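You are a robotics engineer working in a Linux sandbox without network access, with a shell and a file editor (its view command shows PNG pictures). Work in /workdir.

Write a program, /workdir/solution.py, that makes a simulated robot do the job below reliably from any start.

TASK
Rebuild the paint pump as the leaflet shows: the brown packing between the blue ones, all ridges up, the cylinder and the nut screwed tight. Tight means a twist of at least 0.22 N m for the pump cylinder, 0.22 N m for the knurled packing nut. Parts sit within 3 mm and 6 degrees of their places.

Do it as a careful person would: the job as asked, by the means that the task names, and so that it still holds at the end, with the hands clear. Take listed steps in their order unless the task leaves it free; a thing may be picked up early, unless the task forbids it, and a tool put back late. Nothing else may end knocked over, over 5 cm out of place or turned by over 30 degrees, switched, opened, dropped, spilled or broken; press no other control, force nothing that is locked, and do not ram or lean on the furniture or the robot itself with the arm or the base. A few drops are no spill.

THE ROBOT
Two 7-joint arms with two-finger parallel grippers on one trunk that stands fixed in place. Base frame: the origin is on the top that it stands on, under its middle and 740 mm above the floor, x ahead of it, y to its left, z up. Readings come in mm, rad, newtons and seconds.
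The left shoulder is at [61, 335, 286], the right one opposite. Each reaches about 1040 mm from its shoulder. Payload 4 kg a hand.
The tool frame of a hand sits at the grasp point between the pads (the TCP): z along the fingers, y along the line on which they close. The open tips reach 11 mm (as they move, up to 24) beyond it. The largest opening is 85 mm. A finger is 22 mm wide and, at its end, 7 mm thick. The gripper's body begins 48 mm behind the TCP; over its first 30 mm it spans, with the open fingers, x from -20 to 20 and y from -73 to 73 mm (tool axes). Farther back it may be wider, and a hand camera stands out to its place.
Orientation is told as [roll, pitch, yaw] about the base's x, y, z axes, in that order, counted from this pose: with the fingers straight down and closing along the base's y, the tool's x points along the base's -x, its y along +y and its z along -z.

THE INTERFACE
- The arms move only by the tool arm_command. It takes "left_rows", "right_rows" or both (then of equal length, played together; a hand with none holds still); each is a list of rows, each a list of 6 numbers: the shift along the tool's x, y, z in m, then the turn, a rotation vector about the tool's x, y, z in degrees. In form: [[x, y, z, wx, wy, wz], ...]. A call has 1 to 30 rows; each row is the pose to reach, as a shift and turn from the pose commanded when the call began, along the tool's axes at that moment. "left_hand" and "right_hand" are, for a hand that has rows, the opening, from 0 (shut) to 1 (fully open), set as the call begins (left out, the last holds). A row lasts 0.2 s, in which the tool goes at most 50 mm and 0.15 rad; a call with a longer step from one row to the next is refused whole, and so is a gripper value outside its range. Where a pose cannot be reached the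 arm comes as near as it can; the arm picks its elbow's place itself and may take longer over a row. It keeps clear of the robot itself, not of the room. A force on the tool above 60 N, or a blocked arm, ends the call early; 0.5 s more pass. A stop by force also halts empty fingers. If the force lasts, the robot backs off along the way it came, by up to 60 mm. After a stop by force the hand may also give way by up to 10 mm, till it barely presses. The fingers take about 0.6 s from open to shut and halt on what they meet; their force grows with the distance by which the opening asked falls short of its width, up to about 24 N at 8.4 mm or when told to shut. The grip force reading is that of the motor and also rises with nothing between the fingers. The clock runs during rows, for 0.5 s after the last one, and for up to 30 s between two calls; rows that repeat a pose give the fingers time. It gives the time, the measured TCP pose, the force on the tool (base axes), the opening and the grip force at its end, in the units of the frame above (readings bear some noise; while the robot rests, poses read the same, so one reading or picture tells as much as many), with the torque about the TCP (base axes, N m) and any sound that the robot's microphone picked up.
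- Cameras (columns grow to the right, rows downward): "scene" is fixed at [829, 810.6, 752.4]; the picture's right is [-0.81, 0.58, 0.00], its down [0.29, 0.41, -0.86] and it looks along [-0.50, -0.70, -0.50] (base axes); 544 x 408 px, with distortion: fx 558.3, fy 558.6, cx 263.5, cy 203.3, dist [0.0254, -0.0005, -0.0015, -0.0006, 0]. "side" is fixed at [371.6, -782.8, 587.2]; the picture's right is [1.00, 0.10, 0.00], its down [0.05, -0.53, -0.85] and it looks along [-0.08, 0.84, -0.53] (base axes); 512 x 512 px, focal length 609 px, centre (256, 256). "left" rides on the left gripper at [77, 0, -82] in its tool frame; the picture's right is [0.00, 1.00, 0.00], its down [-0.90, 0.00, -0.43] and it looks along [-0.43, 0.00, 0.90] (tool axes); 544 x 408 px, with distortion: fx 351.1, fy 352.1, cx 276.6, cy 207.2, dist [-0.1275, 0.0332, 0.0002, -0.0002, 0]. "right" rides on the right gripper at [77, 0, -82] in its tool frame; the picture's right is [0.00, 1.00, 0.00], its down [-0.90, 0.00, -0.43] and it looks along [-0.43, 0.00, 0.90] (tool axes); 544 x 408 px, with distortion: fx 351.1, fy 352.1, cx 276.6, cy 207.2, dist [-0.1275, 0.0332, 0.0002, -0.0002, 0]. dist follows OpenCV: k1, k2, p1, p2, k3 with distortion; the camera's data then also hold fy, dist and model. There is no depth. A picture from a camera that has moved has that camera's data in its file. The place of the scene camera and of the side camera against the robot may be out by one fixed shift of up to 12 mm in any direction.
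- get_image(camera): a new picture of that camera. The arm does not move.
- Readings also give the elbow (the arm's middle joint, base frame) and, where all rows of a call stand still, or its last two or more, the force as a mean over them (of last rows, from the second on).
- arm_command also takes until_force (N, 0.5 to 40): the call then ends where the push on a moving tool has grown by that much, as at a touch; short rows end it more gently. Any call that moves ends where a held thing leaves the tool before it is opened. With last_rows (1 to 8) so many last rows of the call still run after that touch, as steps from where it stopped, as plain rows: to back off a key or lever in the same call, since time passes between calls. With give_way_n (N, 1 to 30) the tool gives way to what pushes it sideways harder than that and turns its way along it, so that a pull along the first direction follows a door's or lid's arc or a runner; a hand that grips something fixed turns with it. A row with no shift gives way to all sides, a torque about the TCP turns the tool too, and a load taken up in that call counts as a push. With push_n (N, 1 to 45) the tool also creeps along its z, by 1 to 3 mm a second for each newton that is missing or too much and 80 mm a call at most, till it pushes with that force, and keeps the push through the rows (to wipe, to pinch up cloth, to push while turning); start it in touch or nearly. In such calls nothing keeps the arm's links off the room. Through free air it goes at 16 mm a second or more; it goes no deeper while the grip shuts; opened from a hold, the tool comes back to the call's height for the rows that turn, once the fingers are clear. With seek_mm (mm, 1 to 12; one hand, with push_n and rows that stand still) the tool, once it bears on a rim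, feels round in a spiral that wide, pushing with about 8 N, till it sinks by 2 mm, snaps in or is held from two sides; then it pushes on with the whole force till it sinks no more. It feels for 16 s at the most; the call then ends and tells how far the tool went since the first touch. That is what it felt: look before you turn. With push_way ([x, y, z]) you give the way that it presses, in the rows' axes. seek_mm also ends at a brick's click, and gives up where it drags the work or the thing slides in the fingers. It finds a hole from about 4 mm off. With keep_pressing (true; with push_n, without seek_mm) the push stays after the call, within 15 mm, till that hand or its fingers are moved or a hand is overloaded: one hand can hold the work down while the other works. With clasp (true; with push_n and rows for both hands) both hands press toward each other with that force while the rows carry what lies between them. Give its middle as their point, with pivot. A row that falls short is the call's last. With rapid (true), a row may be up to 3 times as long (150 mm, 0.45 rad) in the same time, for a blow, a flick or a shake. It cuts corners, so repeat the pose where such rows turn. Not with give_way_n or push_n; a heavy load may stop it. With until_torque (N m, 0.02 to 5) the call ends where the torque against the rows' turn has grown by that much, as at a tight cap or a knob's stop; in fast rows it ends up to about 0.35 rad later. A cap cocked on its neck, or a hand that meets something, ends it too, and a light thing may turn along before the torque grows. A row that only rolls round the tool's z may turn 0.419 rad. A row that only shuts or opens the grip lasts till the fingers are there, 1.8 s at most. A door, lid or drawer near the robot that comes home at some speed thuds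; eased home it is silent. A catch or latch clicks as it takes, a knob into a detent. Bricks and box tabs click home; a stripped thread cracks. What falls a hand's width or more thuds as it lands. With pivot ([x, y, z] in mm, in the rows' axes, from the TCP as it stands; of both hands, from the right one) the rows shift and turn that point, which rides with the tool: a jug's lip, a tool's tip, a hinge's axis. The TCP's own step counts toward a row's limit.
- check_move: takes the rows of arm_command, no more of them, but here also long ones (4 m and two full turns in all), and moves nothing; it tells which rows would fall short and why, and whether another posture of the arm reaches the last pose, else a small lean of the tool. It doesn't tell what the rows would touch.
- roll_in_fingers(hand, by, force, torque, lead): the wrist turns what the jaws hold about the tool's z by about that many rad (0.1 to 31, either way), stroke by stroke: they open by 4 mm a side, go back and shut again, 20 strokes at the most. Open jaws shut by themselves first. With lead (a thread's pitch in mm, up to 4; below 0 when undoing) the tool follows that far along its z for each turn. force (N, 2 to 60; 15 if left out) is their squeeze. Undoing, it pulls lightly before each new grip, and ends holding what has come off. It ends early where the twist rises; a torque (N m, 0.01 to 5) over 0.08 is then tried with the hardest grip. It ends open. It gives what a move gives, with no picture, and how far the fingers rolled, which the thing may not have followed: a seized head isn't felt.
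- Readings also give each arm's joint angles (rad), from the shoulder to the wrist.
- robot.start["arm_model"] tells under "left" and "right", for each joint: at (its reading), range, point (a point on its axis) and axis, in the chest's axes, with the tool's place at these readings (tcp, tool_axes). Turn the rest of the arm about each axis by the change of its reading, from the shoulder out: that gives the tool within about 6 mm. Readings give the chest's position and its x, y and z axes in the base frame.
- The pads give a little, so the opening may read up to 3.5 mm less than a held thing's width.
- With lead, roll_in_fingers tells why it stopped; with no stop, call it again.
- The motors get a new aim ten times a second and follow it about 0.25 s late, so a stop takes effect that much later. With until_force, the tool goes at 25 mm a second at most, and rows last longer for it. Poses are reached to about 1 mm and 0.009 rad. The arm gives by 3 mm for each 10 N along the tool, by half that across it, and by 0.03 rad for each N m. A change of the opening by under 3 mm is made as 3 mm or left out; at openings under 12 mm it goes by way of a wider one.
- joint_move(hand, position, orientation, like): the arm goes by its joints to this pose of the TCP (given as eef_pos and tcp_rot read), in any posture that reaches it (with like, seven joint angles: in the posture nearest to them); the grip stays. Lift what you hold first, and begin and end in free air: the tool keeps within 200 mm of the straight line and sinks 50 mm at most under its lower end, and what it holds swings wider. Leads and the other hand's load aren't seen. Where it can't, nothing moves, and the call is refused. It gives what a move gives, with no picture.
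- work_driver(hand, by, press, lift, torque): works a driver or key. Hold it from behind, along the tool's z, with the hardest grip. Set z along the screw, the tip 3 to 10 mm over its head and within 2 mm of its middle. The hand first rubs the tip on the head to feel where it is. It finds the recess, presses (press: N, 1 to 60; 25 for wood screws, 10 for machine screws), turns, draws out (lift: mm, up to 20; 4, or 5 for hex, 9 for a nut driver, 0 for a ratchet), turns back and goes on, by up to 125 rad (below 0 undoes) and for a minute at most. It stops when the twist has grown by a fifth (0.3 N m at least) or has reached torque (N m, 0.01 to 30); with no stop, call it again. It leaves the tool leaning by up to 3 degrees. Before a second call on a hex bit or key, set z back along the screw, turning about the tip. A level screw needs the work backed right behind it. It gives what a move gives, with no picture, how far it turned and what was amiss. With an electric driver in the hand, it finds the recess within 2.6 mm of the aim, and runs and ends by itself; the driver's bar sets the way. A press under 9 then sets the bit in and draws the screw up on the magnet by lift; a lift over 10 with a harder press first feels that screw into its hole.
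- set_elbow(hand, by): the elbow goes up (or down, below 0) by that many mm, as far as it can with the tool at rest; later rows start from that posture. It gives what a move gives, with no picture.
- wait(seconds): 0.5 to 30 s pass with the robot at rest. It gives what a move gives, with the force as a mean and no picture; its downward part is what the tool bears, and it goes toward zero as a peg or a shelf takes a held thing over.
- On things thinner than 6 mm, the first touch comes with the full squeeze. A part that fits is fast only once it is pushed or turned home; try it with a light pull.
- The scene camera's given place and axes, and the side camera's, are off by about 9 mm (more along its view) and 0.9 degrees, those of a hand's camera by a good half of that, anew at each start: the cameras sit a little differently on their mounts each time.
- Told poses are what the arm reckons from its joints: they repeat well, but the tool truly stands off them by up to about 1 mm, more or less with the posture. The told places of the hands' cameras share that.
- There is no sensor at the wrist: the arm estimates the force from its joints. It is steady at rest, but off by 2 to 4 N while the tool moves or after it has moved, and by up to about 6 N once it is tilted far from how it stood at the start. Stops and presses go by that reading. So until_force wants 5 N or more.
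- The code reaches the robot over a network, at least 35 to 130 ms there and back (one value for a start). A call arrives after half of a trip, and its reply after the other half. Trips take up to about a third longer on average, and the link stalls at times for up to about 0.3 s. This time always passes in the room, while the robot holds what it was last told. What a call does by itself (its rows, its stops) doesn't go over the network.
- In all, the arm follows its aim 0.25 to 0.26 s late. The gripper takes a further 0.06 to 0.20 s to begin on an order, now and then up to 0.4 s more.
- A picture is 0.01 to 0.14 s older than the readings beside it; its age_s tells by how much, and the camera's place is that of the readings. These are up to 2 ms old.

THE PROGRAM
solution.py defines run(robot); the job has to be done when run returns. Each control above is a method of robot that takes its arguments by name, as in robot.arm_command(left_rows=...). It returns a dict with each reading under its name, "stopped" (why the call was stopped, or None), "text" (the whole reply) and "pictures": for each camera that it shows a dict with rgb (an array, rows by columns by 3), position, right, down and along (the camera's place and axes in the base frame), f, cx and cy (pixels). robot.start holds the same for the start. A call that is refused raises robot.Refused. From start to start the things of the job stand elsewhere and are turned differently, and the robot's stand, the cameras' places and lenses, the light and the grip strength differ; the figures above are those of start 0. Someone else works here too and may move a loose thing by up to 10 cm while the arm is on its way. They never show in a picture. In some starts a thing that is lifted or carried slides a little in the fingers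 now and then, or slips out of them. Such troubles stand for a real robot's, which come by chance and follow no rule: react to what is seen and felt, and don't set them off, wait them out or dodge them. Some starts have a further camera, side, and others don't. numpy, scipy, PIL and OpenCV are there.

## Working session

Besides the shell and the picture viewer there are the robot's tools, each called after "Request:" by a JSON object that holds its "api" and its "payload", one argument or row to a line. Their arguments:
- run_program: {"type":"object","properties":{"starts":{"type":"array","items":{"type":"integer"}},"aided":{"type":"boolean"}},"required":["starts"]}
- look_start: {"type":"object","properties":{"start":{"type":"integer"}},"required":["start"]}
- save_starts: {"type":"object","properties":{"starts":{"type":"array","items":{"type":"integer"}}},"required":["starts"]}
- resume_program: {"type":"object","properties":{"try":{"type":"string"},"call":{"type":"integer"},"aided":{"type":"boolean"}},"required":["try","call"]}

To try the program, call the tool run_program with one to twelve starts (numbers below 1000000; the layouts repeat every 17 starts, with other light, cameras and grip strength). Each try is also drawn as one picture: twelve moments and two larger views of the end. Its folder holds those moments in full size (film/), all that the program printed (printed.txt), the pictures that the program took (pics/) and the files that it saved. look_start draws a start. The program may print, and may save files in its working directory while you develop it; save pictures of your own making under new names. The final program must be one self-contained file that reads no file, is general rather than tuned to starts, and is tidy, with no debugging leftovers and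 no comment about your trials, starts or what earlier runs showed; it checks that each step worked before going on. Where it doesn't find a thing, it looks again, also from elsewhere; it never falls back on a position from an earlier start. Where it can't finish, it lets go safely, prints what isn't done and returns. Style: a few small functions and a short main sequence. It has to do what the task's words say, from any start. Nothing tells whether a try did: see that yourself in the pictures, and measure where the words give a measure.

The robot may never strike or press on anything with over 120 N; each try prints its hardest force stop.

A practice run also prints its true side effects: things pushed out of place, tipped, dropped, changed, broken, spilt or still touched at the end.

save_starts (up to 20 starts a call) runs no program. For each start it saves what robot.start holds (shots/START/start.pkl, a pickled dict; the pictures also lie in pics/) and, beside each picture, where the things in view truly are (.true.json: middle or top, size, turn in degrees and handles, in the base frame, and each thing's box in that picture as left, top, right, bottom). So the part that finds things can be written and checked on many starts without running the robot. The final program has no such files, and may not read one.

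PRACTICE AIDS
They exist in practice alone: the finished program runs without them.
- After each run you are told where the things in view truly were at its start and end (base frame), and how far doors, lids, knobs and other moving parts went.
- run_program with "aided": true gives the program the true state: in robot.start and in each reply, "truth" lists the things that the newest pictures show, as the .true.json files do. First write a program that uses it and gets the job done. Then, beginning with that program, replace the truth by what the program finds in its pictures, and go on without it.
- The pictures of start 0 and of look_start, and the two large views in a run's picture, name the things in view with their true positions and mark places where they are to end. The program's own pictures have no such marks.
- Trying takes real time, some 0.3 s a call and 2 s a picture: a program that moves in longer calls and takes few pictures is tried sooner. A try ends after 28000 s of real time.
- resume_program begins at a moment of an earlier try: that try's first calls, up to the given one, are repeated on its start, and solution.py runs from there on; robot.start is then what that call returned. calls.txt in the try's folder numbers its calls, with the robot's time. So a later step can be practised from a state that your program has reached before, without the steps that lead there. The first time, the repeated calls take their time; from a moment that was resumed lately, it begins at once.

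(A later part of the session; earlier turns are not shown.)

```bash
cd /workdir && cat dev/src/c_arm.py dev/src/d_plan.py dev/src/e_parts.py
```

```text
# ---------------------------------------------------------------- the arms' geometry

UPPER_ARM, FOREARM, HAND = 420.8, 314.4, 309.5
JOINT_LIMITS = np.array([3.054, 2.199, 3.054, 2.53, 3.054, 2.042, 3.054])
JOINT_EASE = np.array([2.5, 1.7, 2.4, 2.4, 2.2, 1.7, 1.5])  # beyond these the elbow is apt to swing
SHOULDER = {"left": np.array([60.0, 330, 286]), "right": np.array([60.0, -330, 286])}
SENSE = {"left": np.array([-1.0, 1, 1, 1, 1, 1, 1]), "right": np.array([1.0, 1, -1, 1, -1, 1, -1])}
SWIVELS = np.linspace(-0.9, 0.9, 13)
CAMERA = np.array([77.0, 0, -82])
CAMERA_TILT = 0.4456
CAMERA_AXES = spin(LEFT, -CAMERA_TILT) @ spin(UP, np.pi / 2)  # right, down and along, in the tool's frame


def tip_reach(width):
    """How far the fingertips stand beyond the TCP at an opening."""
    return np.sqrt(57.15 ** 2 - (width / 2 - 5.3) ** 2) - 33.05


def hand_axes(side, lean=0.0):
    """Fingers down, the camera toward the bearing side, the hand's top leaning that way by lean."""
    return spin(UP, side - np.pi) @ spin(LEFT, -lean) @ DOWN


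def hand_boxes(width):
    """The fingers, the gripper and its camera: lowest and highest corners in the tool's frame."""
    y = width / 2
    return np.array([[[-11, -y - 9, -15], [11, y + 9, 24]], [[-20, -y - 34, -80], [20, y + 34, -15]],
                     [[-30, -45, -95], [30, 45, -78]], [[-38, -38, -145], [38, 38, -90]],
                     [[30, -18, -125], [98, 18, -76]], [[-56, -22, -122], [-30, 22, -80]],
                     [[0, -46, -170], [78, 46, -138]]])


def skeleton(hand, joints):
    """Elbow, wrist, TCP and tool axes of postures."""
    a = (joints * SENSE[hand]).T
    upper = spin(UP, a[0]) @ spin(LEFT, a[1])
    fore = upper @ spin(UP, a[2]) @ spin(LEFT, a[3])
    axes = fore @ spin(UP, a[4]) @ spin(LEFT, a[5]) @ spin(UP, a[6] + np.pi)
    elbow = SHOULDER[hand] + UPPER_ARM * upper[..., 2]
    wrist = elbow + FOREARM * fore[..., 2]
    return elbow, wrist, wrist + HAND * axes[..., 2], axes


def postures(hand, tcp, axes):
    """The joint angles for a pose, by the elbow's swivel and by the eight ways to bend the arm."""
    reach = tcp - HAND * axes[:, 2] - SHOULDER[hand]
    span, line = length(reach), unit(reach)
    over = unit(UP - line[2] * line)
    along = (UPPER_ARM ** 2 - FOREARM ** 2 + span ** 2) / (2 * span)
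    upper = along * line + np.sqrt(UPPER_ARM ** 2 - along ** 2) * (
        np.outer(np.cos(SWIVELS), over) + np.outer(np.sin(SWIVELS), np.cross(line, over)))
    frame, angles = np.tile(np.eye(3), (len(SWIVELS), 1, 1)), []
    for link in (upper, reach - upper, axes[:, 2], -axes[:, 0]):
        x, y, z = (link[..., None] * frame).sum(axis=1).T
        angles += [np.arctan2(y, x), np.arctan2(np.hypot(x, y), z)]
        frame = frame @ spin(UP, angles[-2]) @ spin(LEFT, angles[-1])
    flips = np.array(list(product((0, 1), repeat=3))) @ np.eye(7)[1::2]
    shifts = np.pi * (np.roll(flips, 1, axis=1) + np.roll(flips, -1, axis=1))
    return wrap(np.array(angles[:7]).T[:, None] * (1 - 2 * flips) + shifts) * SENSE[hand]


def beads(a, b, radius):
    """Spheres (x, y, z, radius) that fill a rod from a to b."""
    n = int(length(np.subtract(b, a)) / (0.8 * radius)) + 2
    return np.c_[np.linspace(a, b, n), np.full(n, radius)]


def arm_beads(hand, joints):
    elbow, wrist, tcp, axes = skeleton(hand, joints)
    return np.vstack([beads(SHOULDER[hand], elbow, 56), beads(elbow, wrist, 54), beads(wrist, tcp - 170 * axes[:, 2], 50),
                      beads(tcp - 170 * axes[:, 2], tcp - 40 * axes[:, 2], 75), beads(tcp, tcp + axes @ CAMERA, 45)])


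# The mast with a fence behind it, so that the arms pass in front; its foot; the arms' own feet.
TRUNK = np.vstack([beads([-6, 0, 100], [-110, 0, 1000], 23), beads([-85, 0, 80], [-85, 0, 90], 40),
                   *(beads([x, 0, 300], [x - 60, 0, 800], 40) for x in (-120, -260)),
                   *(beads([66, y, 98], [-60, y, 84], 10) for y in (-17, 0, 17)),
                   *(beads(at(p, 22), at(0.6 * p, 62), 23) for p in 31 * toward(circle(9))),
                   *(beads(at(p, 0), p, 52) for p in SHOULDER.values())])


def rod_gap(a, b, radius, spheres):
    """The least distances from rods to a set of spheres."""
    offset, along = spheres[:, :3] - a[:, None], (b - a)[:, None]
    share = np.clip((offset * along).sum(axis=2) / (1e-6 + (along * along).sum(axis=2)), 0, 1)
    return (length(offset - share[..., None] * along) - spheres[:, 3]).min(axis=1) - radius


def hand_gap(tcp, axes, width, spheres):
    """The least distances from the hand, in several poses, to a set of spheres."""
    near = spheres[(length(spheres[:, :3] - tcp[:, None]) - spheres[:, 3]).min(axis=0) < 230]
    local, boxes = ((near[:, :3] - tcp[:, None]) @ axes)[:, :, None], hand_boxes(width)
    outside = np.maximum(np.maximum(boxes[:, 0] - local, local - boxes[:, 1]), 0)
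    return (length(outside) - near[:, 3:]).min(axis=(1, 2), initial=60)


# ---------------------------------------------------------------- keeping clear

Load = namedtuple("Load", "foot up low high radius width")  # a held thing and a rod that holds it, in the tool's frame
Stance = namedtuple("Stance", "cost tcp axes joints")
NO_LOAD = Load(*np.zeros((4, 3)), 0.0, 0.0)
NO_STANCE = Stance(np.inf, None, None, None)
SIDES = circle(24)


def ranked(stances):
    return sorted((stance for stance in stances if stance.cost < np.inf), key=lambda stance: stance.cost)


class Space:
    """Where an arm may go: clear of things and of its mate, the other arm (both given as spheres),
    and of the wall and its shelf behind the vise."""

    def __init__(self, hand, things, mate, vise, back, width, load):
        self.hand, self.spheres = hand, np.vstack([things, mate])
        self.berth = np.vstack([mate + [0, 0, 0, 14], beads(at(mate[0], 0), mate[0, :3], 57)])  # which the robot insists on
        self.vise, self.back, self.width, self.load = vise, back, width, load

    def wall_gap(self, points, radius):
        room = 490 - (points - self.vise) @ self.back
        return np.minimum(room, 0.53 * room + 0.85 * (634 - points[:, 2])) - radius

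    def arm_gaps(self, elbow, wrist):
        shoulder = SHOULDER[self.hand]
        return np.c_[rod_gap(shoulder + 0.4 * (elbow - shoulder), elbow, 58, self.spheres),
                     rod_gap(elbow, wrist, 56, self.spheres), self.wall_gap(elbow, 60)]

    def hand_gaps(self, tcp, axes):
        wrist, flange = tcp - HAND * axes[..., 2], tcp - 170 * axes[..., 2]
        _, _, low, high, radius, _ = self.load
        wall = [self.wall_gap(wrist, 55), self.wall_gap(tcp - 50 * axes[..., 2], 75), self.wall_gap(tcp + axes @ CAMERA, 30)]
        return np.c_[rod_gap(wrist, flange, 50, self.spheres), hand_gap(tcp, axes, self.width, self.spheres),
                     rod_gap(tcp + axes @ low, tcp + axes @ high, radius, self.spheres), np.min(wall, axis=0),
                     15 + 3 * hand_gap(tcp, axes, 72, self.berth)]

    def stance(self, poses, now):
        """The easiest posture for the first of some poses, from which the others can be reached."""
        def crowding(gaps):
            return np.where(gaps < 3, np.inf, (np.maximum(30 - gaps, 0) / 10) ** 2).sum(axis=-1)

        tcp, axes = (np.array(column) for column in zip(*poses))
        spans = length(tcp - HAND * axes[..., 2] - SHOULDER[self.hand])
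        if spans.min() < 258 or spans.max() > 722:
            return NO_STANCE
        gaps = self.hand_gaps(tcp, axes)
        gaps[1:][-2:, 2] = 30  # a load may touch things where it lies
        cost = crowding(gaps.min(axis=0)) + (max(spans.max() - 690, 0) / 20) ** 2
        if cost == np.inf:
            return NO_STANCE
        first, last = postures(self.hand, *poses[0]), postures(self.hand, *poses[-1])
        gaps = [self.arm_gaps(*skeleton(self.hand, joints[:, 0])[:2]) for joints in (first, last)]
        cost = cost + crowding(np.minimum(*gaps)) + SWIVELS ** 2
        nearest = np.abs(wrap(first[:, :, None] - last[:, None])).sum(axis=3).argmin(axis=2)
        last = first + wrap(np.take_along_axis(last, nearest[..., None], 1) - first)
        bent = np.maximum(np.abs(first), np.abs(last))
        strain = np.where(bent > JOINT_LIMITS - 0.05, np.inf, 3 * np.maximum(bent - JOINT_EASE, 0) ** 2)
        cost = cost[:, None] + strain.sum(axis=2) + 0.25 * np.abs(first - now).sum(axis=2)
        cost[(first * now < 0)[..., [3, 5]].any(axis=2) | (np.abs(first - now)[..., [2, 4]] > 3).any(axis=2)] = np.inf
        cost[np.abs((first * SENSE[self.hand])[..., [0, 2]].sum(axis=2)) > 3] = np.inf  # wound round its own back
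        if self.wall_gap(SHOULDER[self.hand][None] + UPPER_ARM * UP, 60) < 20:  # no headroom to swing the elbow over
            cost[first[..., 1] * now[1] < 0] = np.inf
        best = np.unravel_index(cost.argmin(), cost.shape)
        return Stance(cost[best], *poses[0], first[best])

    def gaps(self, joints):
        """How far each piece of the arm stays from things on its way, and the hand from the boards."""
        elbow, wrist, tcp, axes = skeleton(self.hand, joints)
        height = np.minimum(tcp[:, 2] - 70, (tcp + axes @ self.load.low)[:, 2] - self.load.radius - 35)
        return np.c_[self.hand_gaps(tcp, axes), self.arm_gaps(elbow, wrist), height]

    def free(self, start, end):
        """Whether the way by the joints from one posture to another is clear; its ends may be close to things."""
        share = np.linspace(0, 1, int(np.abs(end - start).max() / 0.05) + 3)[:, None]
        way = start + share * (end - start)
        _, _, tcp, axes = skeleton(self.hand, way)
        stray = length(np.cross(tcp - tcp[0], unit(tcp[-1] - tcp[0] + 1e-6)))
        tilts = np.arccos(-axes[:, 2, 2].clip(-1, 1))
        if stray.max() > 170 or tcp[:, 2].min() < tcp[[0, -1], 2].min() - 35 or tilts.max() > max(0.5, *tilts[[0, -1]]) + 0.15:
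            return False
        gaps = self.gaps(way)
        return (gaps > (1 - share) * np.minimum(gaps[0], 25) + share * np.minimum(gaps[-1], 25) - 7).all()

    def routes(self, start, goal):
        """Clear ways from one posture to another, as lists of postures; the shortest come first."""
        if self.free(start, goal):
            yield [goal]
        n = 2500
        share = np.clip(CHANCE.uniform(-0.3, 1.3, (n, 1)), 0, 1)
        stops = start + share * (goal - start) + CHANCE.normal(0, 1, (n, 7)) * CHANCE.uniform(0.05, 0.5, (n, 1))
        stops[:, 6] += CHANCE.normal(0, 0.5, n)
        stops = stops[(np.abs(stops) < JOINT_LIMITS - 0.1).all(axis=1) & (np.abs(stops[:, [3, 5]]) > 0.45).all(axis=1)]
        stops = stops[skeleton(self.hand, stops)[3][:, 2, 2] < -np.cos(0.45)]
        gaps = self.gaps(np.vstack([start, goal, stops]))
        nodes = np.vstack([start, goal, stops[(gaps[2:] > np.minimum(gaps[:2].min(axis=0) + 15, 25)).all(axis=1)]])
        change = np.abs(nodes[:, None] - nodes)
        costs = (0.5 + change.max(axis=2) + 0.3 * change.sum(axis=2)) * (1 - np.eye(len(nodes)))
        ways, spent, offers = {0: []}, np.zeros(len(nodes)), np.full_like(costs, np.inf)
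        offers[0, 2:] = costs[0, 2:] + 2 * costs[2:, 1]
        for _ in range(600):
            a, b = np.unravel_index(offers.argmin(), offers.shape)
            if offers[a, b] == np.inf:
                return
            offers[a, b] = np.inf
            if not self.free(nodes[a], nodes[b]):
                continue
            if b == 1:
                yield ways[a] + [goal]
            else:
                ways[b], spent[b] = ways[a] + [nodes[b]], spent[a] + costs[a, b]
                offers[b] = spent[b] + costs[b] + 2 * costs[:, 1]
                offers[:, list(ways)] = np.inf


# ---------------------------------------------------------------- the parts

def ring(inner, height, edges=(2, 1, 3)):
    return Shape([(inner, 0), (13.87, 0), (13.87, height), (inner, height)], edges)


HOUSING = Shape([(6.25, 10), (25.7, 10), (25.7, 37.3), (18, 38), (17.9, 54.2), (14.7, 53.3), (14.6, 38.5), (6.25, 38.5)],
                [4, 2, 5, 7])
CAGE = Shape([(9.15, 0), (13.85, 0), (13.85, 23), (9.15, 23), (0, 22.9), (0, 20), (9.15, 20)], [2, 1, 3], [(13.85, 1, 22)])
BARREL = Shape([(20, 0), (24.6, 0), (24.6, 15), (19.5, 20.5), (19.6, 84), (17.9, 86), (17.9, 104), (15.3, 104),
                (14.5, 103), (14.5, 80), (11, 78), (11, 20), (20, 20)], [6, 2, 3, 4])
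PISTON = Shape([(0, 0), (10, 0), (10, 16), (6.8, 16), (6.8, 119.7), (5, 122), (0, 122)], [5, 2, 4])
CAP = Shape([(20, 0), (25, 0), (25, 18), (15, 19), (15, 26), (8.2, 26), (8.2, 16), (20, 16)], [2, 1, 4, 5])
SEAT_HOLE, BARE_HOLE = ring(5.3, 5.7, [3]), ring(6.25, 0.5, [3])
STEEL, BLACK, COBALT, GOLD = (0.06, 0.12), None, (-0.35, -0.42), (0.27, 1.0)  # log of red/green and of green/blue


class Part(namedtuple("Part", "name shape width grip tint clear laid rim past let_go home")):
    """width: between the fingers; grip: the fingertips' height over its foot; clear: the least score of its
    outline in the pump. The rest are heights of its foot: where it is laid out, first meets the pump,
    is past all that could catch it, is let go, and belongs."""

    opening = property(lambda self: self.width + 13)
    slack = property(lambda self: self.shape.height - self.grip)  # how far it can slide before it falls

    def middle(self, fix):
        return fix.foot + self.shape.height / 2 * fix.up


SEAT = Part("valve seat", ring(5.3, 5.7, (2, 1)), 27.5, 2.5, STEEL, 0.55, 19, 54, 53.6, 50, 38)
BALL = Part("valve ball", MirrorBall(8), 16, 4.5, STEEL, 0.7, 18, 54, 53, 51, 41)
GUIDE = Part("ball guide", CAGE, 27.5, 14, (0.5, 0.9), 0.6, 9, 57, 48, 44, 44)
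SEAL = Part("black seal", Torus(23.6, 4), 47, 0, BLACK, 0.55, 19, 67, 43, 39, 38)
CYLINDER = Part("pump cylinder", BARREL, 39, 68, STEEL, 0.62, 0, 67, 52.5, 47, 42)
ROD = Part("piston rod", PISTON, 13.6, 95, STEEL, 0.3, 9, 146, 77, 72, 72)
GREEN = Part("green gland", ring(7.4, 4), 27.5, -2, (-0.5, 0.58), 0, 19, 194, 185, 153, 124.5)
BLUE = Part("lower blue packing", ring(7.4, 3.6), 27.5, -2, COBALT, 0, 19, 194, 185, 153, 129)
BROWN = Part("brown packing", ring(7.4, 3.6), 27.5, -2, (0.44, 0.52), 0, 19, 194, 185, 153, 133.5)
TOP_BLUE = Part("upper blue packing", ring(7.4, 3.6), 27.5, -2, COBALT, 0, 19, 194, 185, 153, 138)
BRASS = Part("brass gland", ring(7.4, 7), 27.5, -1, GOLD, 0.4, 19, 194, 185, 153, 142.5)
NUT = Part("packing nut", CAP, 50, 7, GOLD, 0.55, 0, 194, 147, 140, 137)
PARTS = [SEAT, BALL, GUIDE, SEAL, CYLINDER, ROD, GREEN, BLUE, BROWN, TOP_BLUE, BRASS, NUT]

# The pegs and sockets of the two boards.
BOARDS = [{SEAT: (70, 0), BALL: (0, 0), GUIDE: (-70, 0), SEAL: (45, 68), ROD: (-45, 70)},
          {GREEN: (65, 0), BLUE: (-65, 70), BROWN: (0, 0), TOP_BLUE: (0, 70), BRASS: (65, 70)}]
BOARD_TOP = 9
```

```bash
cd /workdir && cat dev/src/f_cell.py dev/src/g_survey.py
```

```text
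# ---------------------------------------------------------------- the robot at its bench

class Arm:
    def __init__(self, cell, hand):
        self.cell, self.hand = cell, hand
        self.aim = self.tcp, self.axes  # the pose last commanded
        self.mount = np.zeros(6)  # the error of the camera's mount
        self.pump = None  # the pump's axis as this arm's own camera and joints tell it
        self.load = NO_LOAD

    def reading(self, name):
        return np.array(self.cell.state[f"{self.hand}_{name}"], float)

    tcp = property(lambda self: self.reading("eef_pos"))
    joints = property(lambda self: self.reading("joint angles"))
    width = property(lambda self: float(self.reading("gripper_width")))
    axes = property(lambda self: Rotation.from_euler("xyz", self.reading("tcp_rot")).as_matrix() @ DOWN)
    other = property(lambda self: self.cell.arms["left" if self.hand == "right" else "right"])

    def call(self, control, **arguments):
        reply = self.cell.state = getattr(self.cell.robot, control)(**arguments)
        if self.width < self.load.width - 5:
            self.load, self.aim = NO_LOAD, (self.tcp, self.axes)
            raise Lost(f"the part slipped out of the {self.hand} hand")
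        return reply

    def space(self, width=None, load=None, without=(), alone=False):
        mate = arm_beads(self.other.hand, self.other.joints)[:1 if alone else None]
        return Space(self.hand, self.cell.obstacles(without), mate, self.cell.vise, self.cell.back, width or self.width, load or self.load)

    def stances(self, space, way, leans=(0.0,), sides=SIDES):
        """The stances for the poses that way gives for the hand's axes, the easiest first."""
        return ranked(space.stance(way(hand_axes(side, lean)), self.joints) for lean in leans for side in sides)

    def travel(self, stances):
        """Go by the joints, round all that is in the way, to the first stance that can be reached."""
        for stance in stances[:4]:
            for _ in range(3):
                start = self.joints
                for route in islice(self.space().routes(start, stance.joints), 4):
                    if all(self.swing(q, *skeleton(self.hand, q)[2:]) for q in route[:-1]) and \
                            self.swing(stance.joints, stance.tcp, stance.axes):
                        return stance
                    if length(self.joints - start) > 0.05:
                        break
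                if length(self.joints - start) <= 0.05:
                    break
        raise NoWay(f"the {self.hand} arm finds no clear way")

    def swing(self, joints, tcp, axes):
        try:
            self.call("joint_move", hand=self.hand, position=tcp.tolist(), like=joints.tolist(),
                      orientation=Rotation.from_matrix(axes @ DOWN).as_euler("xyz").tolist())
        except self.cell.robot.Refused:
            return False
        there = length(self.tcp - tcp) < 4
        self.aim = (tcp, axes) if there else (self.tcp, self.axes)
        return there

    def through(self, poses, opening=None, **options):
        """Play poses, one to a row; tells whether the call ran to its end."""
        tcp, axes = self.aim
        options[f"{self.hand}_rows"] = [
            [*(p - tcp) @ axes / 1000, *Rotation.from_matrix(axes.T @ a).as_rotvec(degrees=True)] for p, a in poses]
        if opening is not None:
            options[f"{self.hand}_hand"] = float(np.clip(opening / 85, 0, 1))
        try:
            reply = self.call("arm_command", **options)
        except self.cell.robot.Refused as refusal:
            raise NoWay(f"the {self.hand} arm is refused a move") from refusal
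        there = not reply["stopped"] and length(self.tcp - poses[-1][0]) < 2.5
        self.aim = poses[-1] if there else (self.tcp, self.axes)
        if not there and "out of reach" in reply["text"]:
            raise NoWay(f"the {self.hand} arm falls short")
        return not reply["stopped"]

    def move(self, tcp, axes=None, step=30.0, hold=1, **options):
        """Go in a straight line, step mm a row, and rest for hold rows."""
        here, now = self.aim
        turn = np.zeros(3) if axes is None else Rotation.from_matrix(axes @ now.T).as_rotvec()
        n = min(int(max(length(tcp - here) / step, length(turn) / 0.13)) + 1, 30 - hold)
        shares = np.minimum(np.arange(1, n + hold + 1) / n, 1)
        return self.through([(here + s * (tcp - here), turned(s * turn) @ now) for s in shares], **options)

    def settle(self, tcp, within=0.6, **options):
        """Move, and correct what is left in plan."""
        if not self.move(tcp, **options):
            return False
        for _ in range(4):
            if apart(self.tcp, tcp) < within:
                break
            self.move(self.aim[0] + 0.7 * (tcp - self.tcp))
        return True

    def grip(self, opening, rows=3):
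        self.through([self.aim] * rows, opening)

    def withdraw(self, opening):
        """Open the fingers and draw them back."""
        self.load = NO_LOAD
        with suppress(NoWay):
            self.grip(opening)
            self.move(self.aim[0] - 85 * self.aim[1][:, 2], step=20)

    def look(self):
        """A picture from the hand, with the fingers masked out."""
        view = View(self.cell.robot.get_image(camera=self.hand)["pictures"][self.hand])
        view.tcp, view.tool_axes = self.tcp, view.told[1] @ CAMERA_AXES.T
        view.told = view.tcp + view.tool_axes @ CAMERA, view.told[1]
        view.remount(self.mount)
        half, tip = self.width / 2, tip_reach(self.width)
        for side, (x, inner, outer, low, high) in product((-1, 1), (
                (11, half, half + 7, tip - 38, tip), (7, half + 5, half + 18, tip - 38, tip - 8), (20, half + 1, 75, -60, tip - 38))):
            corners = np.array(list(product((-x, x), (side * inner, side * outer), (low, high))))
            pixels = view.project(view.tcp + corners @ view.tool_axes.T)
            cv2.fillConvexPoly(view.free, cv2.convexHull(np.round(pixels).astype(np.int32)), 0)
        view.free = cv2.erode(view.free, np.ones((5, 5), np.uint8))
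        return view

    def viewpoints(self, point, distance, leans, sides, off=(0, 0)):
        """Stances with the camera at a distance from a point, which shows off its middle by off."""
        sight = CAMERA + distance * unit(CAMERA_AXES @ [*off, 1])
        return self.stances(self.space(), lambda axes: [(point - axes @ sight, axes)], leans, sides)

    def park(self):
        """Stand out of the other arm's way to the work that is left."""
        def nearness(joints):
            points = np.vstack(skeleton(self.hand, joints[None])[:3])
            return sum((max(room - min(apart(*pair) for pair in product(points, places)), 0) / 40) ** 2 for places, room in (
                ([self.cell.vise, *(lie.foot for lie in self.cell.loose.values())], 320), ([SHOULDER[self.other.hand]], 700)))

        if nearness(self.joints) > 1:
            space, stances = self.space(), []
            for radius, side in product((280, 380, 480), np.linspace(-1.8, 1.8, 13)):
                tcp = at(SHOULDER[self.hand] + radius * toward(side), 320)
                stances += self.stances(space, lambda axes: [(tcp, axes)], sides=side + np.array([-1.3, 0, 1.3]))[:1]
            better = [s for s in stances if nearness(s.joints) < 0.7 * nearness(self.joints) - 0.5]
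            with suppress(NoWay):
                self.travel(ranked(s._replace(cost=s.cost + nearness(s.joints)) for s in better))


class Cell:
    """The robot, and what it knows of the bench."""

    def __init__(self, robot):
        self.robot, self.state = robot, robot.start
        self.arms = {hand: Arm(self, hand) for hand in SHOULDER}
        self.vise, self.back = np.zeros(3), np.zeros(3)  # the housing's place, and the way to the wall
        self.leaflet = np.zeros((0, 4))
        self.laid = {}  # the feet of the parts as they were laid out
        self.loose = {}  # how the parts lie that are still to fit
        self.missed = np.zeros(3)  # the line on which the fingers last closed in vain
        self.margin = 8  # round the things that lie low
        self.top = HOUSING.height  # of the pump so far
        self.deadline = np.inf  # for the search for a part
        self.busy = None  # the arm that worked last

    def obstacles(self, without=()):
        spheres = [TRUNK, self.leaflet]
        if HOUSING not in without:
            along = np.cross(UP, self.back)
            spheres += [beads(self.vise + 20 * UP, at(self.vise, min(self.top, 146) - 14), 26),
                        beads(at(self.vise, 40), at(self.vise, self.top - 6), 9)]
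            spheres += [beads(at(self.vise + d * self.back - w * along, z), at(self.vise + d * self.back + w * along, z), r)
                        for d, w, z, r in ((-52, 62, 2, 11), (52, 62, 2, 11), (-32, 38, 18, 17), (32, 38, 18, 17))]
        for part, lie in self.loose.items():
            if part not in without:
                radius, height = part.shape.radius, part.shape.height
                spheres.append(beads(lie.foot + (height - 0.8 * radius) * lie.up, lie.foot, radius))
        for part, foot in self.laid.items():
            if part.laid and all(apart(foot, lie.foot) > 35 for lie in self.loose.values()):
                spheres.append([*foot[:2], 6, 20])  # its empty peg
        spheres = np.vstack(spheres)
        spheres[(spheres[:, 2] < 30) & (spheres[:, 3] < 26), 3] += self.margin - 8
        return spheres

    def floor(self, points):
        """The height of what is under some points: the bench, a board or the vise's plate."""
        slabs = [(self.vise, self.back, (57, 70))]
        for middle, end in ((BALL, SEAT), (BROWN, GREEN)):
            along = unit(at(self.laid[end] - self.laid[middle], 0))
            slabs.append((self.laid[middle] + 35 * np.cross(UP, along), along, (105, 70)))
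        return BOARD_TOP * np.any([(np.abs((points - middle) @ np.c_[along, np.cross(UP, along)]) < half).all(axis=-1)
                                   for middle, along, half in slabs], axis=0)

    def free_spots(self, near):
        """Places on the bare bench between the things of the job, the roomiest and nearest first."""
        places = np.array([at(p, 0) for p in (self.vise, *SHOULDER.values(), *self.laid.values())])
        spots = CHANCE.dirichlet(np.full(len(places), 0.1), 1500) @ places
        boards = [[*foot[:2], 0, 55] for part, foot in self.laid.items() if part.laid]
        cramped = [[*shoulder[:2], 50, 170] for shoulder in SHOULDER.values()]
        room = rod_gap(spots + 20 * UP, spots + 100 * UP, 0, np.vstack([self.obstacles(), boards, cramped]))
        merit, chosen = np.minimum(room, 70) - 0.05 * length(spots - near), []
        while len(chosen) < 6:
            chosen.append(spots[merit.argmax()])
            merit -= 50 * (length(spots - chosen[-1]) < 50)
        return chosen


# ---------------------------------------------------------------- finding things

OVERHEAD, SLANTS = (0.0, -0.22, -CAMERA_TILT), (0.0, 0.15)  # the hand's leans for looking


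def is_teal(colours):
    red, green, blue = np.moveaxis(colours, -1, 0)
    return (green > 1.3 * red) & (blue > 1.1 * red) & (green > blue)


def vise_guess(view):
    """The place of the largest teal patch in a picture."""
    count, _, stats, middles = cv2.connectedComponentsWithStats(is_teal(view.blurred).astype(np.uint8))
    return at(view.on_level(middles[1 + stats[1:, cv2.CC_STAT_AREA].argmax()], 12), 0) if count > 1 else None


def plate_bearing(view, vise):
    """The bearing of the short sides of the vise's plate, which stands square to the bench."""
    def share(side, margin):
        steps = np.linspace(-1, 1, 21)[:, None]
        deep, long = (57 + margin) * toward(side), (70 + margin) * toward(side + np.pi / 2)
        rim = np.vstack([steps * deep + long, steps * deep - long, steps * long + deep, steps * long - deep])
        return is_teal(view.colours(at(vise, 8) + rim)).mean()

    return max(circle(360)[:180], key=lambda side: sum(share(side, -m) - share(side, m) for m in (2, 4, 7)))


def calibrate(arm):
    """Look at the empty housing from several sides to learn how the camera sits and where the pump is."""
    def stances(side, distance, turn, off):
        return arm.viewpoints(at(foot, 45), distance, SLANTS, [side + turn], off)

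    tour = ((300, 0, (0, 0)), (260, -0.9, (0.4, -0.3)), (185, -0.9, (-0.3, -0.1)),
            (260, 0.9, (-0.4, -0.3)), (185, 0.9, (0.35, -0.1)), (180, 0, (0, 0)))
    foot, views, edges = arm.cell.vise, [], []
    side = min(SIDES, key=lambda side: sum(min([s.cost for s in stances(side, *stop)] + [20]) for stop in tour))
    for stop in tour:
        with suppress(NoWay):
            arm.travel(stances(side, *stop))
            view = arm.look()
            fix = locate(view, HOUSING, foot, 15 if views else 35, rise=16 if len(views) < 2 else 4)
            if fix.score > 0.5:
                views.append(view)
                edges.append(view.edges_near(HOUSING, fix.foot, fix.axes, 2))
                arm.mount, foot, misfit = solve_mount(views, edges, arm.mount, foot)
            note('cal', fix.foot, round(fix.score, 2), arm.mount[:3], np.degrees(arm.mount[3:]), foot, views and round(misfit, 3))
    if len(views) < 4 or misfit > 1.2:
        raise Trouble(f"the {arm.hand} camera can't make out the housing")
    arm.mount, arm.pump, _ = solve_mount(views, [v.edges_near(HOUSING, foot, np.eye(3), 1.5) for v in views], arm.mount, foot)
    note('calibrated', arm.hand, arm.mount[:3], np.degrees(arm.mount[3:]), arm.pump, _)
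    return views


def leaflet_edge(views, vise, facing):
    """The best fit of the leaflet's front edge, white behind dark, across a bearing: score, middle, bearing."""
    depths, offsets = np.arange(110, 320, 3.0), np.arange(-450, 451, 10.0)
    points = vise + depths[:, None, None] * toward(facing) + offsets[:, None] * toward(facing + np.pi / 2)
    votes = []
    for view in views:
        light = view.colours(points).min(axis=2)
        step = np.log(np.maximum(light[3:-1], light[4:]) / np.maximum(light[:-4], light[1:-3]))
        votes.append(np.nan_to_num(np.clip(step, 0, 0.6) - 0.2))
    score = cv2.blur(np.sum(votes, axis=0).clip(-0.2, 0.4), (43, 1))
    row, column = np.unravel_index(score.argmax(), score.shape)
    return score[row, column], points[row + 2, column], facing


def circles(view, shape, level, middle, reach, count=10):
    """The places near middle where a picture shows a circle like the top of a shape whose foot is at level."""
    radius, height = shape.edges[0]
    steps = np.arange(-reach - radius, reach + radius, 1.2)
    points = at(middle, level + height) + steps[:, None, None] * LEFT + steps[:, None] * AHEAD
    pixels = view.project(points).astype(np.float32)
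    plan = cv2.remap(view.smooth, pixels[..., 0], pixels[..., 1], cv2.INTER_LINEAR)
    slope = cv2.Sobel(plan, -1, 1, 0, scale=0.125) + 1j * cv2.Sobel(plan, -1, 0, 1, scale=0.125)
    turn = (slope ** 2).sum(axis=2) / ((np.abs(slope) ** 2).sum(axis=2) + 16) * view.shows(pixels)
    n = int(radius / 1.2) + 3
    offset = 1.2 * (np.arange(-n, n + 1) + 1j * np.arange(-n, n + 1)[:, None])
    kernel = np.exp(2j * np.angle(offset) - (np.abs(offset) - radius) ** 2)
    score = cv2.filter2D(turn.real.copy(), -1, kernel.real) + cv2.filter2D(turn.imag.copy(), -1, kernel.imag)
    peaks = np.argwhere((score == cv2.dilate(score, np.ones((9, 9)))) & (score > 0.15 * np.abs(kernel).sum()))
    return [at(points[i, j], level) for i, j in sorted(peaks, key=lambda peak: -score[tuple(peak)])[:count]]


def likeness(view, part, foot, axes=np.eye(3)):
    """How well the colour round a part's top agrees with its own, from 0 to 1. Glare pales it."""
    radius, height = part.shape.edges[0]
    top = foot + (height - 1.5 * length(axes[2, :2])) * axes[:, 2]
    colours, inside = (np.log(view.colours(top + r * toward(circle(32)) @ axes.T)) for r in (radius - 2.5, radius - 7))
    if part.tint is BLACK:
        return float(((inside - colours).mean(axis=1) > 0.35).sum() / max((~np.isnan(colours[:, 0])).sum(), 12))
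    tints, tint = -np.diff(colours[~np.isnan(colours[:, 0])]), np.array(part.tint)
    nearest = np.clip(tints @ tint / (tint @ tint), 0.25 if part.tint == GOLD else 0.6, 1.5)[:, None] * tint
    return float(np.exp(-(length(tints - nearest) / 0.2) ** 2).sum() / max(len(tints), 12))


def evidence(views, part, foot, axes=np.eye(3), reach=2, count=2):
    """How well the count best of some views bear out a part's outline and colour in a pose."""
    shape = part.shape if axes[2, 2] > 0.8 else part.shape.fallen
    scores = [view.match(shape, foot, reach, axes)[0] * (1 if part is ROD else min(0.3 + 0.9 * likeness(view, part, foot, axes), 1))
              for view in views if view.shows(view.project(foot + shape.height * axes[:, 2]))]
    return np.mean(sorted(scores + [0.3] * (len(scores) < count) + [0, 0])[-count:])


def sightings(views, part, level, vise, middle, reach):
    """The places near middle where the views may show a part, as rows of x, y, z and score, the best first."""
    found = [np.zeros(4)]
    for foot in (foot for view in views for foot in circles(view, part.shape, level, middle, reach)):
        if apart(foot, vise) > 55 and all(apart(foot, other) > 2 for other in found):
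            found.append(np.r_[foot, evidence(views, part, foot)])
    return np.array(sorted(found, key=lambda row: -row[3]))


def match_board(board, seen):
    """Lay a board's pattern over the sightings of its parts; gives their mean score and each part's foot."""
    best, clear = (0, {}), [part for part in board if part in seen]
    for anchor in clear:
        for x, y, _, _ in seen[anchor][:3]:
            feet = {part: [x, y, part.laid] + spin(UP, circle(720)) @ at(np.subtract(place, board[anchor]), 0)
                    for part, place in board.items()}
            score = np.mean([(seen[part][:, 3] * np.exp(-(length(feet[part][:, None] - seen[part][:, :3]) / 5) ** 2)).max(axis=1)
                             for part in clear], axis=0)
            if score.max() > best[0]:
                best = score.max(), {part: feet[part][score.argmax()] for part in board}
    return best


def glance(arm, point, distance, leans=OVERHEAD, sides=SIDES):
    """A view of a point, in a list that is empty if the arm can't get there."""
    with suppress(NoWay):
        arm.travel(arm.viewpoints(point, distance, leans, sides))
        return [arm.look()]
    return []


def views_round(arm, point, distance, leans):
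    """Views of a point from up to three sides, one after the other."""
    sides = SIDES
    for _ in range(3):
        for view in glance(arm, point, distance, leans, sides):
            yield view
            sides = sides[np.cos(sides - bearing(view.tool_axes[:, 0])) < 0.6]


def find_vise(cell):
    """Find the housing; gives the arm that saw it, its view and the bearing of the plate."""
    for camera in ("scene", "side", "left", "right"):
        guess = vise_guess(View(cell.robot.start["pictures"][camera])) if camera in cell.robot.start["pictures"] else None
        if guess is not None:
            arm = min(cell.arms.values(), key=lambda arm: apart(SHOULDER[arm.hand], guess) + apart(arm.tcp, guess))
            cell.vise = guess
            for view in glance(arm, guess, 430):
                fix = locate(view, HOUSING, guess, 70, rise=12)
                note('vise', guess, fix.foot, fix.score)
                if fix.score > 0.55:
                    cell.vise = at(fix.foot, 0)
                    return arm, view, plate_bearing(view, fix.foot)
    raise Trouble("the vise is not to be seen")


def find_leaflet(cell, views, plate):
    """The leaflet stands between the vise and the wall; both are to be kept clear of."""
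    fits = [leaflet_edge(views, cell.vise, plate + half + turn) for half in (0, np.pi) for turn in np.linspace(-0.4, 0.4, 41)]
    score, middle, facing = max(fits, key=lambda fit: fit[0])
    note('leaflet', score, middle, np.degrees(facing), np.degrees(plate))
    if score > 0.15:
        cell.back = toward(plate) * np.sign(np.cos(facing - plate))
        half, slope = 215 * toward(facing + np.pi / 2), 0.58 * toward(facing) + UP
        cell.leaflet = np.vstack([beads(middle - half + z * slope, middle + half + z * slope, 16) + [*12 * toward(facing), 0]
                                  for z in np.arange(0, 266, 26.0)])
    return score > 0.15


def find_parts(cell, views):
    """The ball and the rod are too faint from afar; they are found by their board."""
    seen = {part: sightings(views, part, part.laid, cell.vise, cell.vise, 420) for part in PARTS if part not in (BALL, ROD)}
    fits = [match_board(board, seen) for board in BOARDS] + [(seen[p][0, 3], {p: seen[p][0, :3]}) for p in (CYLINDER, NUT)]
    note('parts', [round(f[0], 2) for f in fits], {p.name[-8:]: f.round() for _, feet in fits for p, f in feet.items()})
    for score, feet in fits:
        if score > (0.45 if len(feet) > 1 else 0.6):
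            cell.laid.update(feet)
            cell.loose.update({part: Fix(foot) for part, foot in feet.items()})
    return len(cell.loose) == len(PARTS)


def survey(cell):
    """Find the vise, the leaflet and the parts, and calibrate both hands' cameras."""
    def look_round(found):
        for turn, reach in product((0, 0.7, -0.7), (230, -230)):
            if found():
                return
            for either in (arm, arm.other) if turn and cell.back.any() else (arm,):
                if cell.back.any():
                    either.other.park()
                views.extend(glance(either, cell.vise + reach * toward(plate + np.pi / 2 + turn), 400))
        if not found():
            raise Trouble("not all things of the job are to be seen")

    arm, view, plate = find_vise(cell)
    views = [view]
    look_round(lambda: len(views) > 2 and find_leaflet(cell, views, plate))
    arm.other.park()
    views += calibrate(arm)[:4]
    cell.vise, cell.busy = arm.pump, arm
    for view in views:
        view.remount(arm.mount)
    find_leaflet(cell, views, plate)
    look_round(lambda: find_parts(cell, views))
    arm.park()
    calibrate(arm.other)
    cell.busy = arm.other


# ---------------------------------------------------------------- finding a part that has fallen or was moved

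def guesses(view, part, middle, reach):
    """Poses on the bench near middle in which a view may show a part: on either end, or on its side."""
    shape, found = part.shape, []
    for foot in circles(view, shape, 0, middle, reach):
        found.append(Fix(foot))
        if part in (NUT, CYLINDER):
            found.append(Fix(view.on_level(view.project(foot + shape.edges[0, 1] * UP), shape.height), DOWN))
    tiles = np.arange(-reach + min(reach, 50), reach, 100)
    for side, x, y in product([] if part in (BALL, SEAL) else circle(24 + 0.4 * shape.height), tiles, tiles):
        axes = spin(UP, side) @ spin(LEFT, np.pi / 2)
        centre = at(middle + [x, y, 0], shape.radius)
        if (np.abs(view.project(centre) - view.middle) < view.size / 2).all():
            shift = view.match(shape.fallen, centre - shape.height / 2 * axes[:, 2], min(reach, 55), axes)[1]
            found.append(Fix(view.on_level(view.project(centre) + shift, centre[2]) - shape.height / 2 * axes[:, 2], axes))
    return sorted(found, key=lambda fix: -evidence([view], part, fix.foot, fix.axes))


def identify(views, part, middle, reach):
    """The poses near middle in which some views show something like a part, the clearest first.
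    A level pose is preferred to one that fits a little better."""
    def weigh(centre, axes, lean):
        shape = part.shape if axes[2, 2] > 0.1 else part.shape.fallen
        fix = refine(views, shape, centre - shape.height / 2 * axes[:, 2], 3, lean, axes)
        score = evidence(views, part, fix.foot, fix.axes, 0, 3) + 0.06 * (lean == 0)
        return fix._replace(score=score * (fix.foot[2] - shape.depth(fix.up) > -5))

    found = []
    for view in views:
        tried = []
        for guess in guesses(view, part, middle, reach):
            centre, axes = part.middle(guess), guess.axes
            if len(tried) < 6 and all(apart(centre, other) > 8 or up @ guess.up < 0.8 for other, up in tried):
                tried.append((centre, guess.up))
                ray = (view.eye - centre) / (view.eye - centre)[2]
                rise = max(range(0, 40, 3), key=lambda rise: evidence(views, part, guess.foot + rise * ray, axes))
                leans = (0,) if part is BALL else (0, 0.3) if abs(guess.up[2]) > 0.5 else (0.3,)
                found += [weigh(centre + rise * ray, axes, lean) for lean in leans]
    if found and part is not BALL:
        best = max(found, key=lambda fix: fix.score)
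        found += [weigh(part.middle(best), turn @ best.axes, 0.3) for turn in turned(0.35 * toward(circle(8)))]
    return sorted(found, key=lambda fix: -fix.score)


def on_its_head(views, part, fix):
    """Whether a part whose ends have the same outline shows its underside. The guide has a cross on top;
    the crease round a packing or a gland stands over the rim on a ridge and lies under it in a groove."""
    def light(view, radius, rise=0.0):
        points = (part.shape.height + rise) * UP + radius * toward(circle(64))
        return np.log(view.colours(fix.foot + points @ fix.axes.T).sum(axis=1))

    def crease(rise):
        steps = np.nan_to_num([light(view, 11.1, rise) - light(view, 10.1, rise) for view in views])
        return 0.02 + np.abs(gaussian_filter1d(steps, 2, mode="wrap")).mean()

    note('ends', part.name, [round(float(np.nanmean(light(v, 0) - light(v, 11.5))), 2) for v in views], np.log(crease(1.2) / crease(-1.2)), [round(np.degrees(np.arccos(unit(v.eye - fix.foot) @ fix.up))) for v in views])
    if part is GUIDE:
        return np.nanmean([light(view, 0) - light(view, 11.5) for view in views]) < -0.4
    return np.log(crease(1.2) / crease(-1.2)) < {GREEN: 0.2, BRASS: -0.25}.get(part, 0)


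def at_rest(views, part, fix, last):
    """A pose with the right end up, at the height of what it rests on. On its side, a part whose ends look alike
    is taken to point as it last did."""
    if part in (GUIDE, GREEN, BLUE, BROWN, TOP_BLUE, BRASS):
        if on_its_head(views, part, fix) if fix.tilt < 1 else fix.up @ last.up < 0:
            fix = fix._replace(foot=fix.foot + part.shape.height * fix.up, axes=fix.axes @ DOWN)
    gap = min(fix.foot[2] - part.shape.depth(fix.up) - np.array([0, BOARD_TOP, part.laid]), key=abs)
    return fix._replace(foot=fix.foot - gap * (abs(gap) < 4.5) * UP)


def look_over(cell, point, distance):
    """Views of a point from several sides, slanting if they can be, by the arm that worked last or else the other."""
    for leans, arm in product((SLANTS, (-0.15, -0.3, -0.9)), (cell.busy, cell.busy.other)):
        if apart(point, SHOULDER[arm.hand]) < 750:
            arm.other.park()
            arm.grip(85)
            cell.busy = arm
            views = list(views_round(arm, point, distance, leans))
            if len(views) > 1:
                return views
    return []


def search(cell, part, tried):
    """Look closely where a part was last, then at what resembles it farther and farther from there.
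    The pump and the places of other parts don't count, and places that were tried count for less."""
    def merit(fix):
        middle = part.middle(fix)
        if apart(middle, cell.vise) < 50 or any(apart(middle, place) < 15 for place in taken):
            return 0
        return fix.score - 0.15 * sum(apart(middle, place) < 15 for place in tried)

    taken = [lie.foot for other, lie in cell.loose.items() if other is not part]
    taken += [foot for other, foot in cell.laid.items() if other is not part and other.laid > BOARD_TOP]
    last = cell.loose[part]
    best, seen_in, leads, checked = last._replace(score=0), [], [last], []
    places = at(last.foot, 10) + np.vstack([r * toward(circle(n)) for r, n in ((0, 1), (200, 6), (380, 10))])
    for place, enough in zip([*places, None], [0.66, *np.linspace(0.56, 0.5, 7), *[0.5] * 10]):
        for lead in leads:
            middle = part.middle(lead)
            if (lead is last or merit(best) < min(merit(lead) + 0.15, 0.66)) and all(apart(middle, p) > 15 for p in checked):
                cell.loose[part] = lead
                checked.append(middle)
                views = look_over(cell, at(middle, max(middle[2], 10)), 175 + part.shape.height / 2)
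                for fix in identify(views, part, middle, 30):
                    if merit(fix) > merit(best):
                        best, seen_in = fix, views
                note('close', part.name, middle.round(), round(lead.score, 2), len(views), part.middle(best), best.tilt, round(best.score, 2), round(merit(best), 2))
        if merit(best) > enough - 0.1 * (part is CYLINDER):
            cell.loose[part] = at_rest(seen_in, part, best, last)
            note('found', part.name, part.middle(cell.loose[part]), cell.loose[part].up)
            return
        if place is None or cell.state["clock"] > cell.deadline:
            raise Trouble(f"the {part.name} is not to be found")
        leads = [fix for fix in identify(look_over(cell, place, 300), part, place, 150) if merit(fix) > 0.38]
        note('wide', part.name, place.round(), [(part.middle(f).round().tolist(), round(float(f.score), 2)) for f in leads[:1]], len(leads))
```

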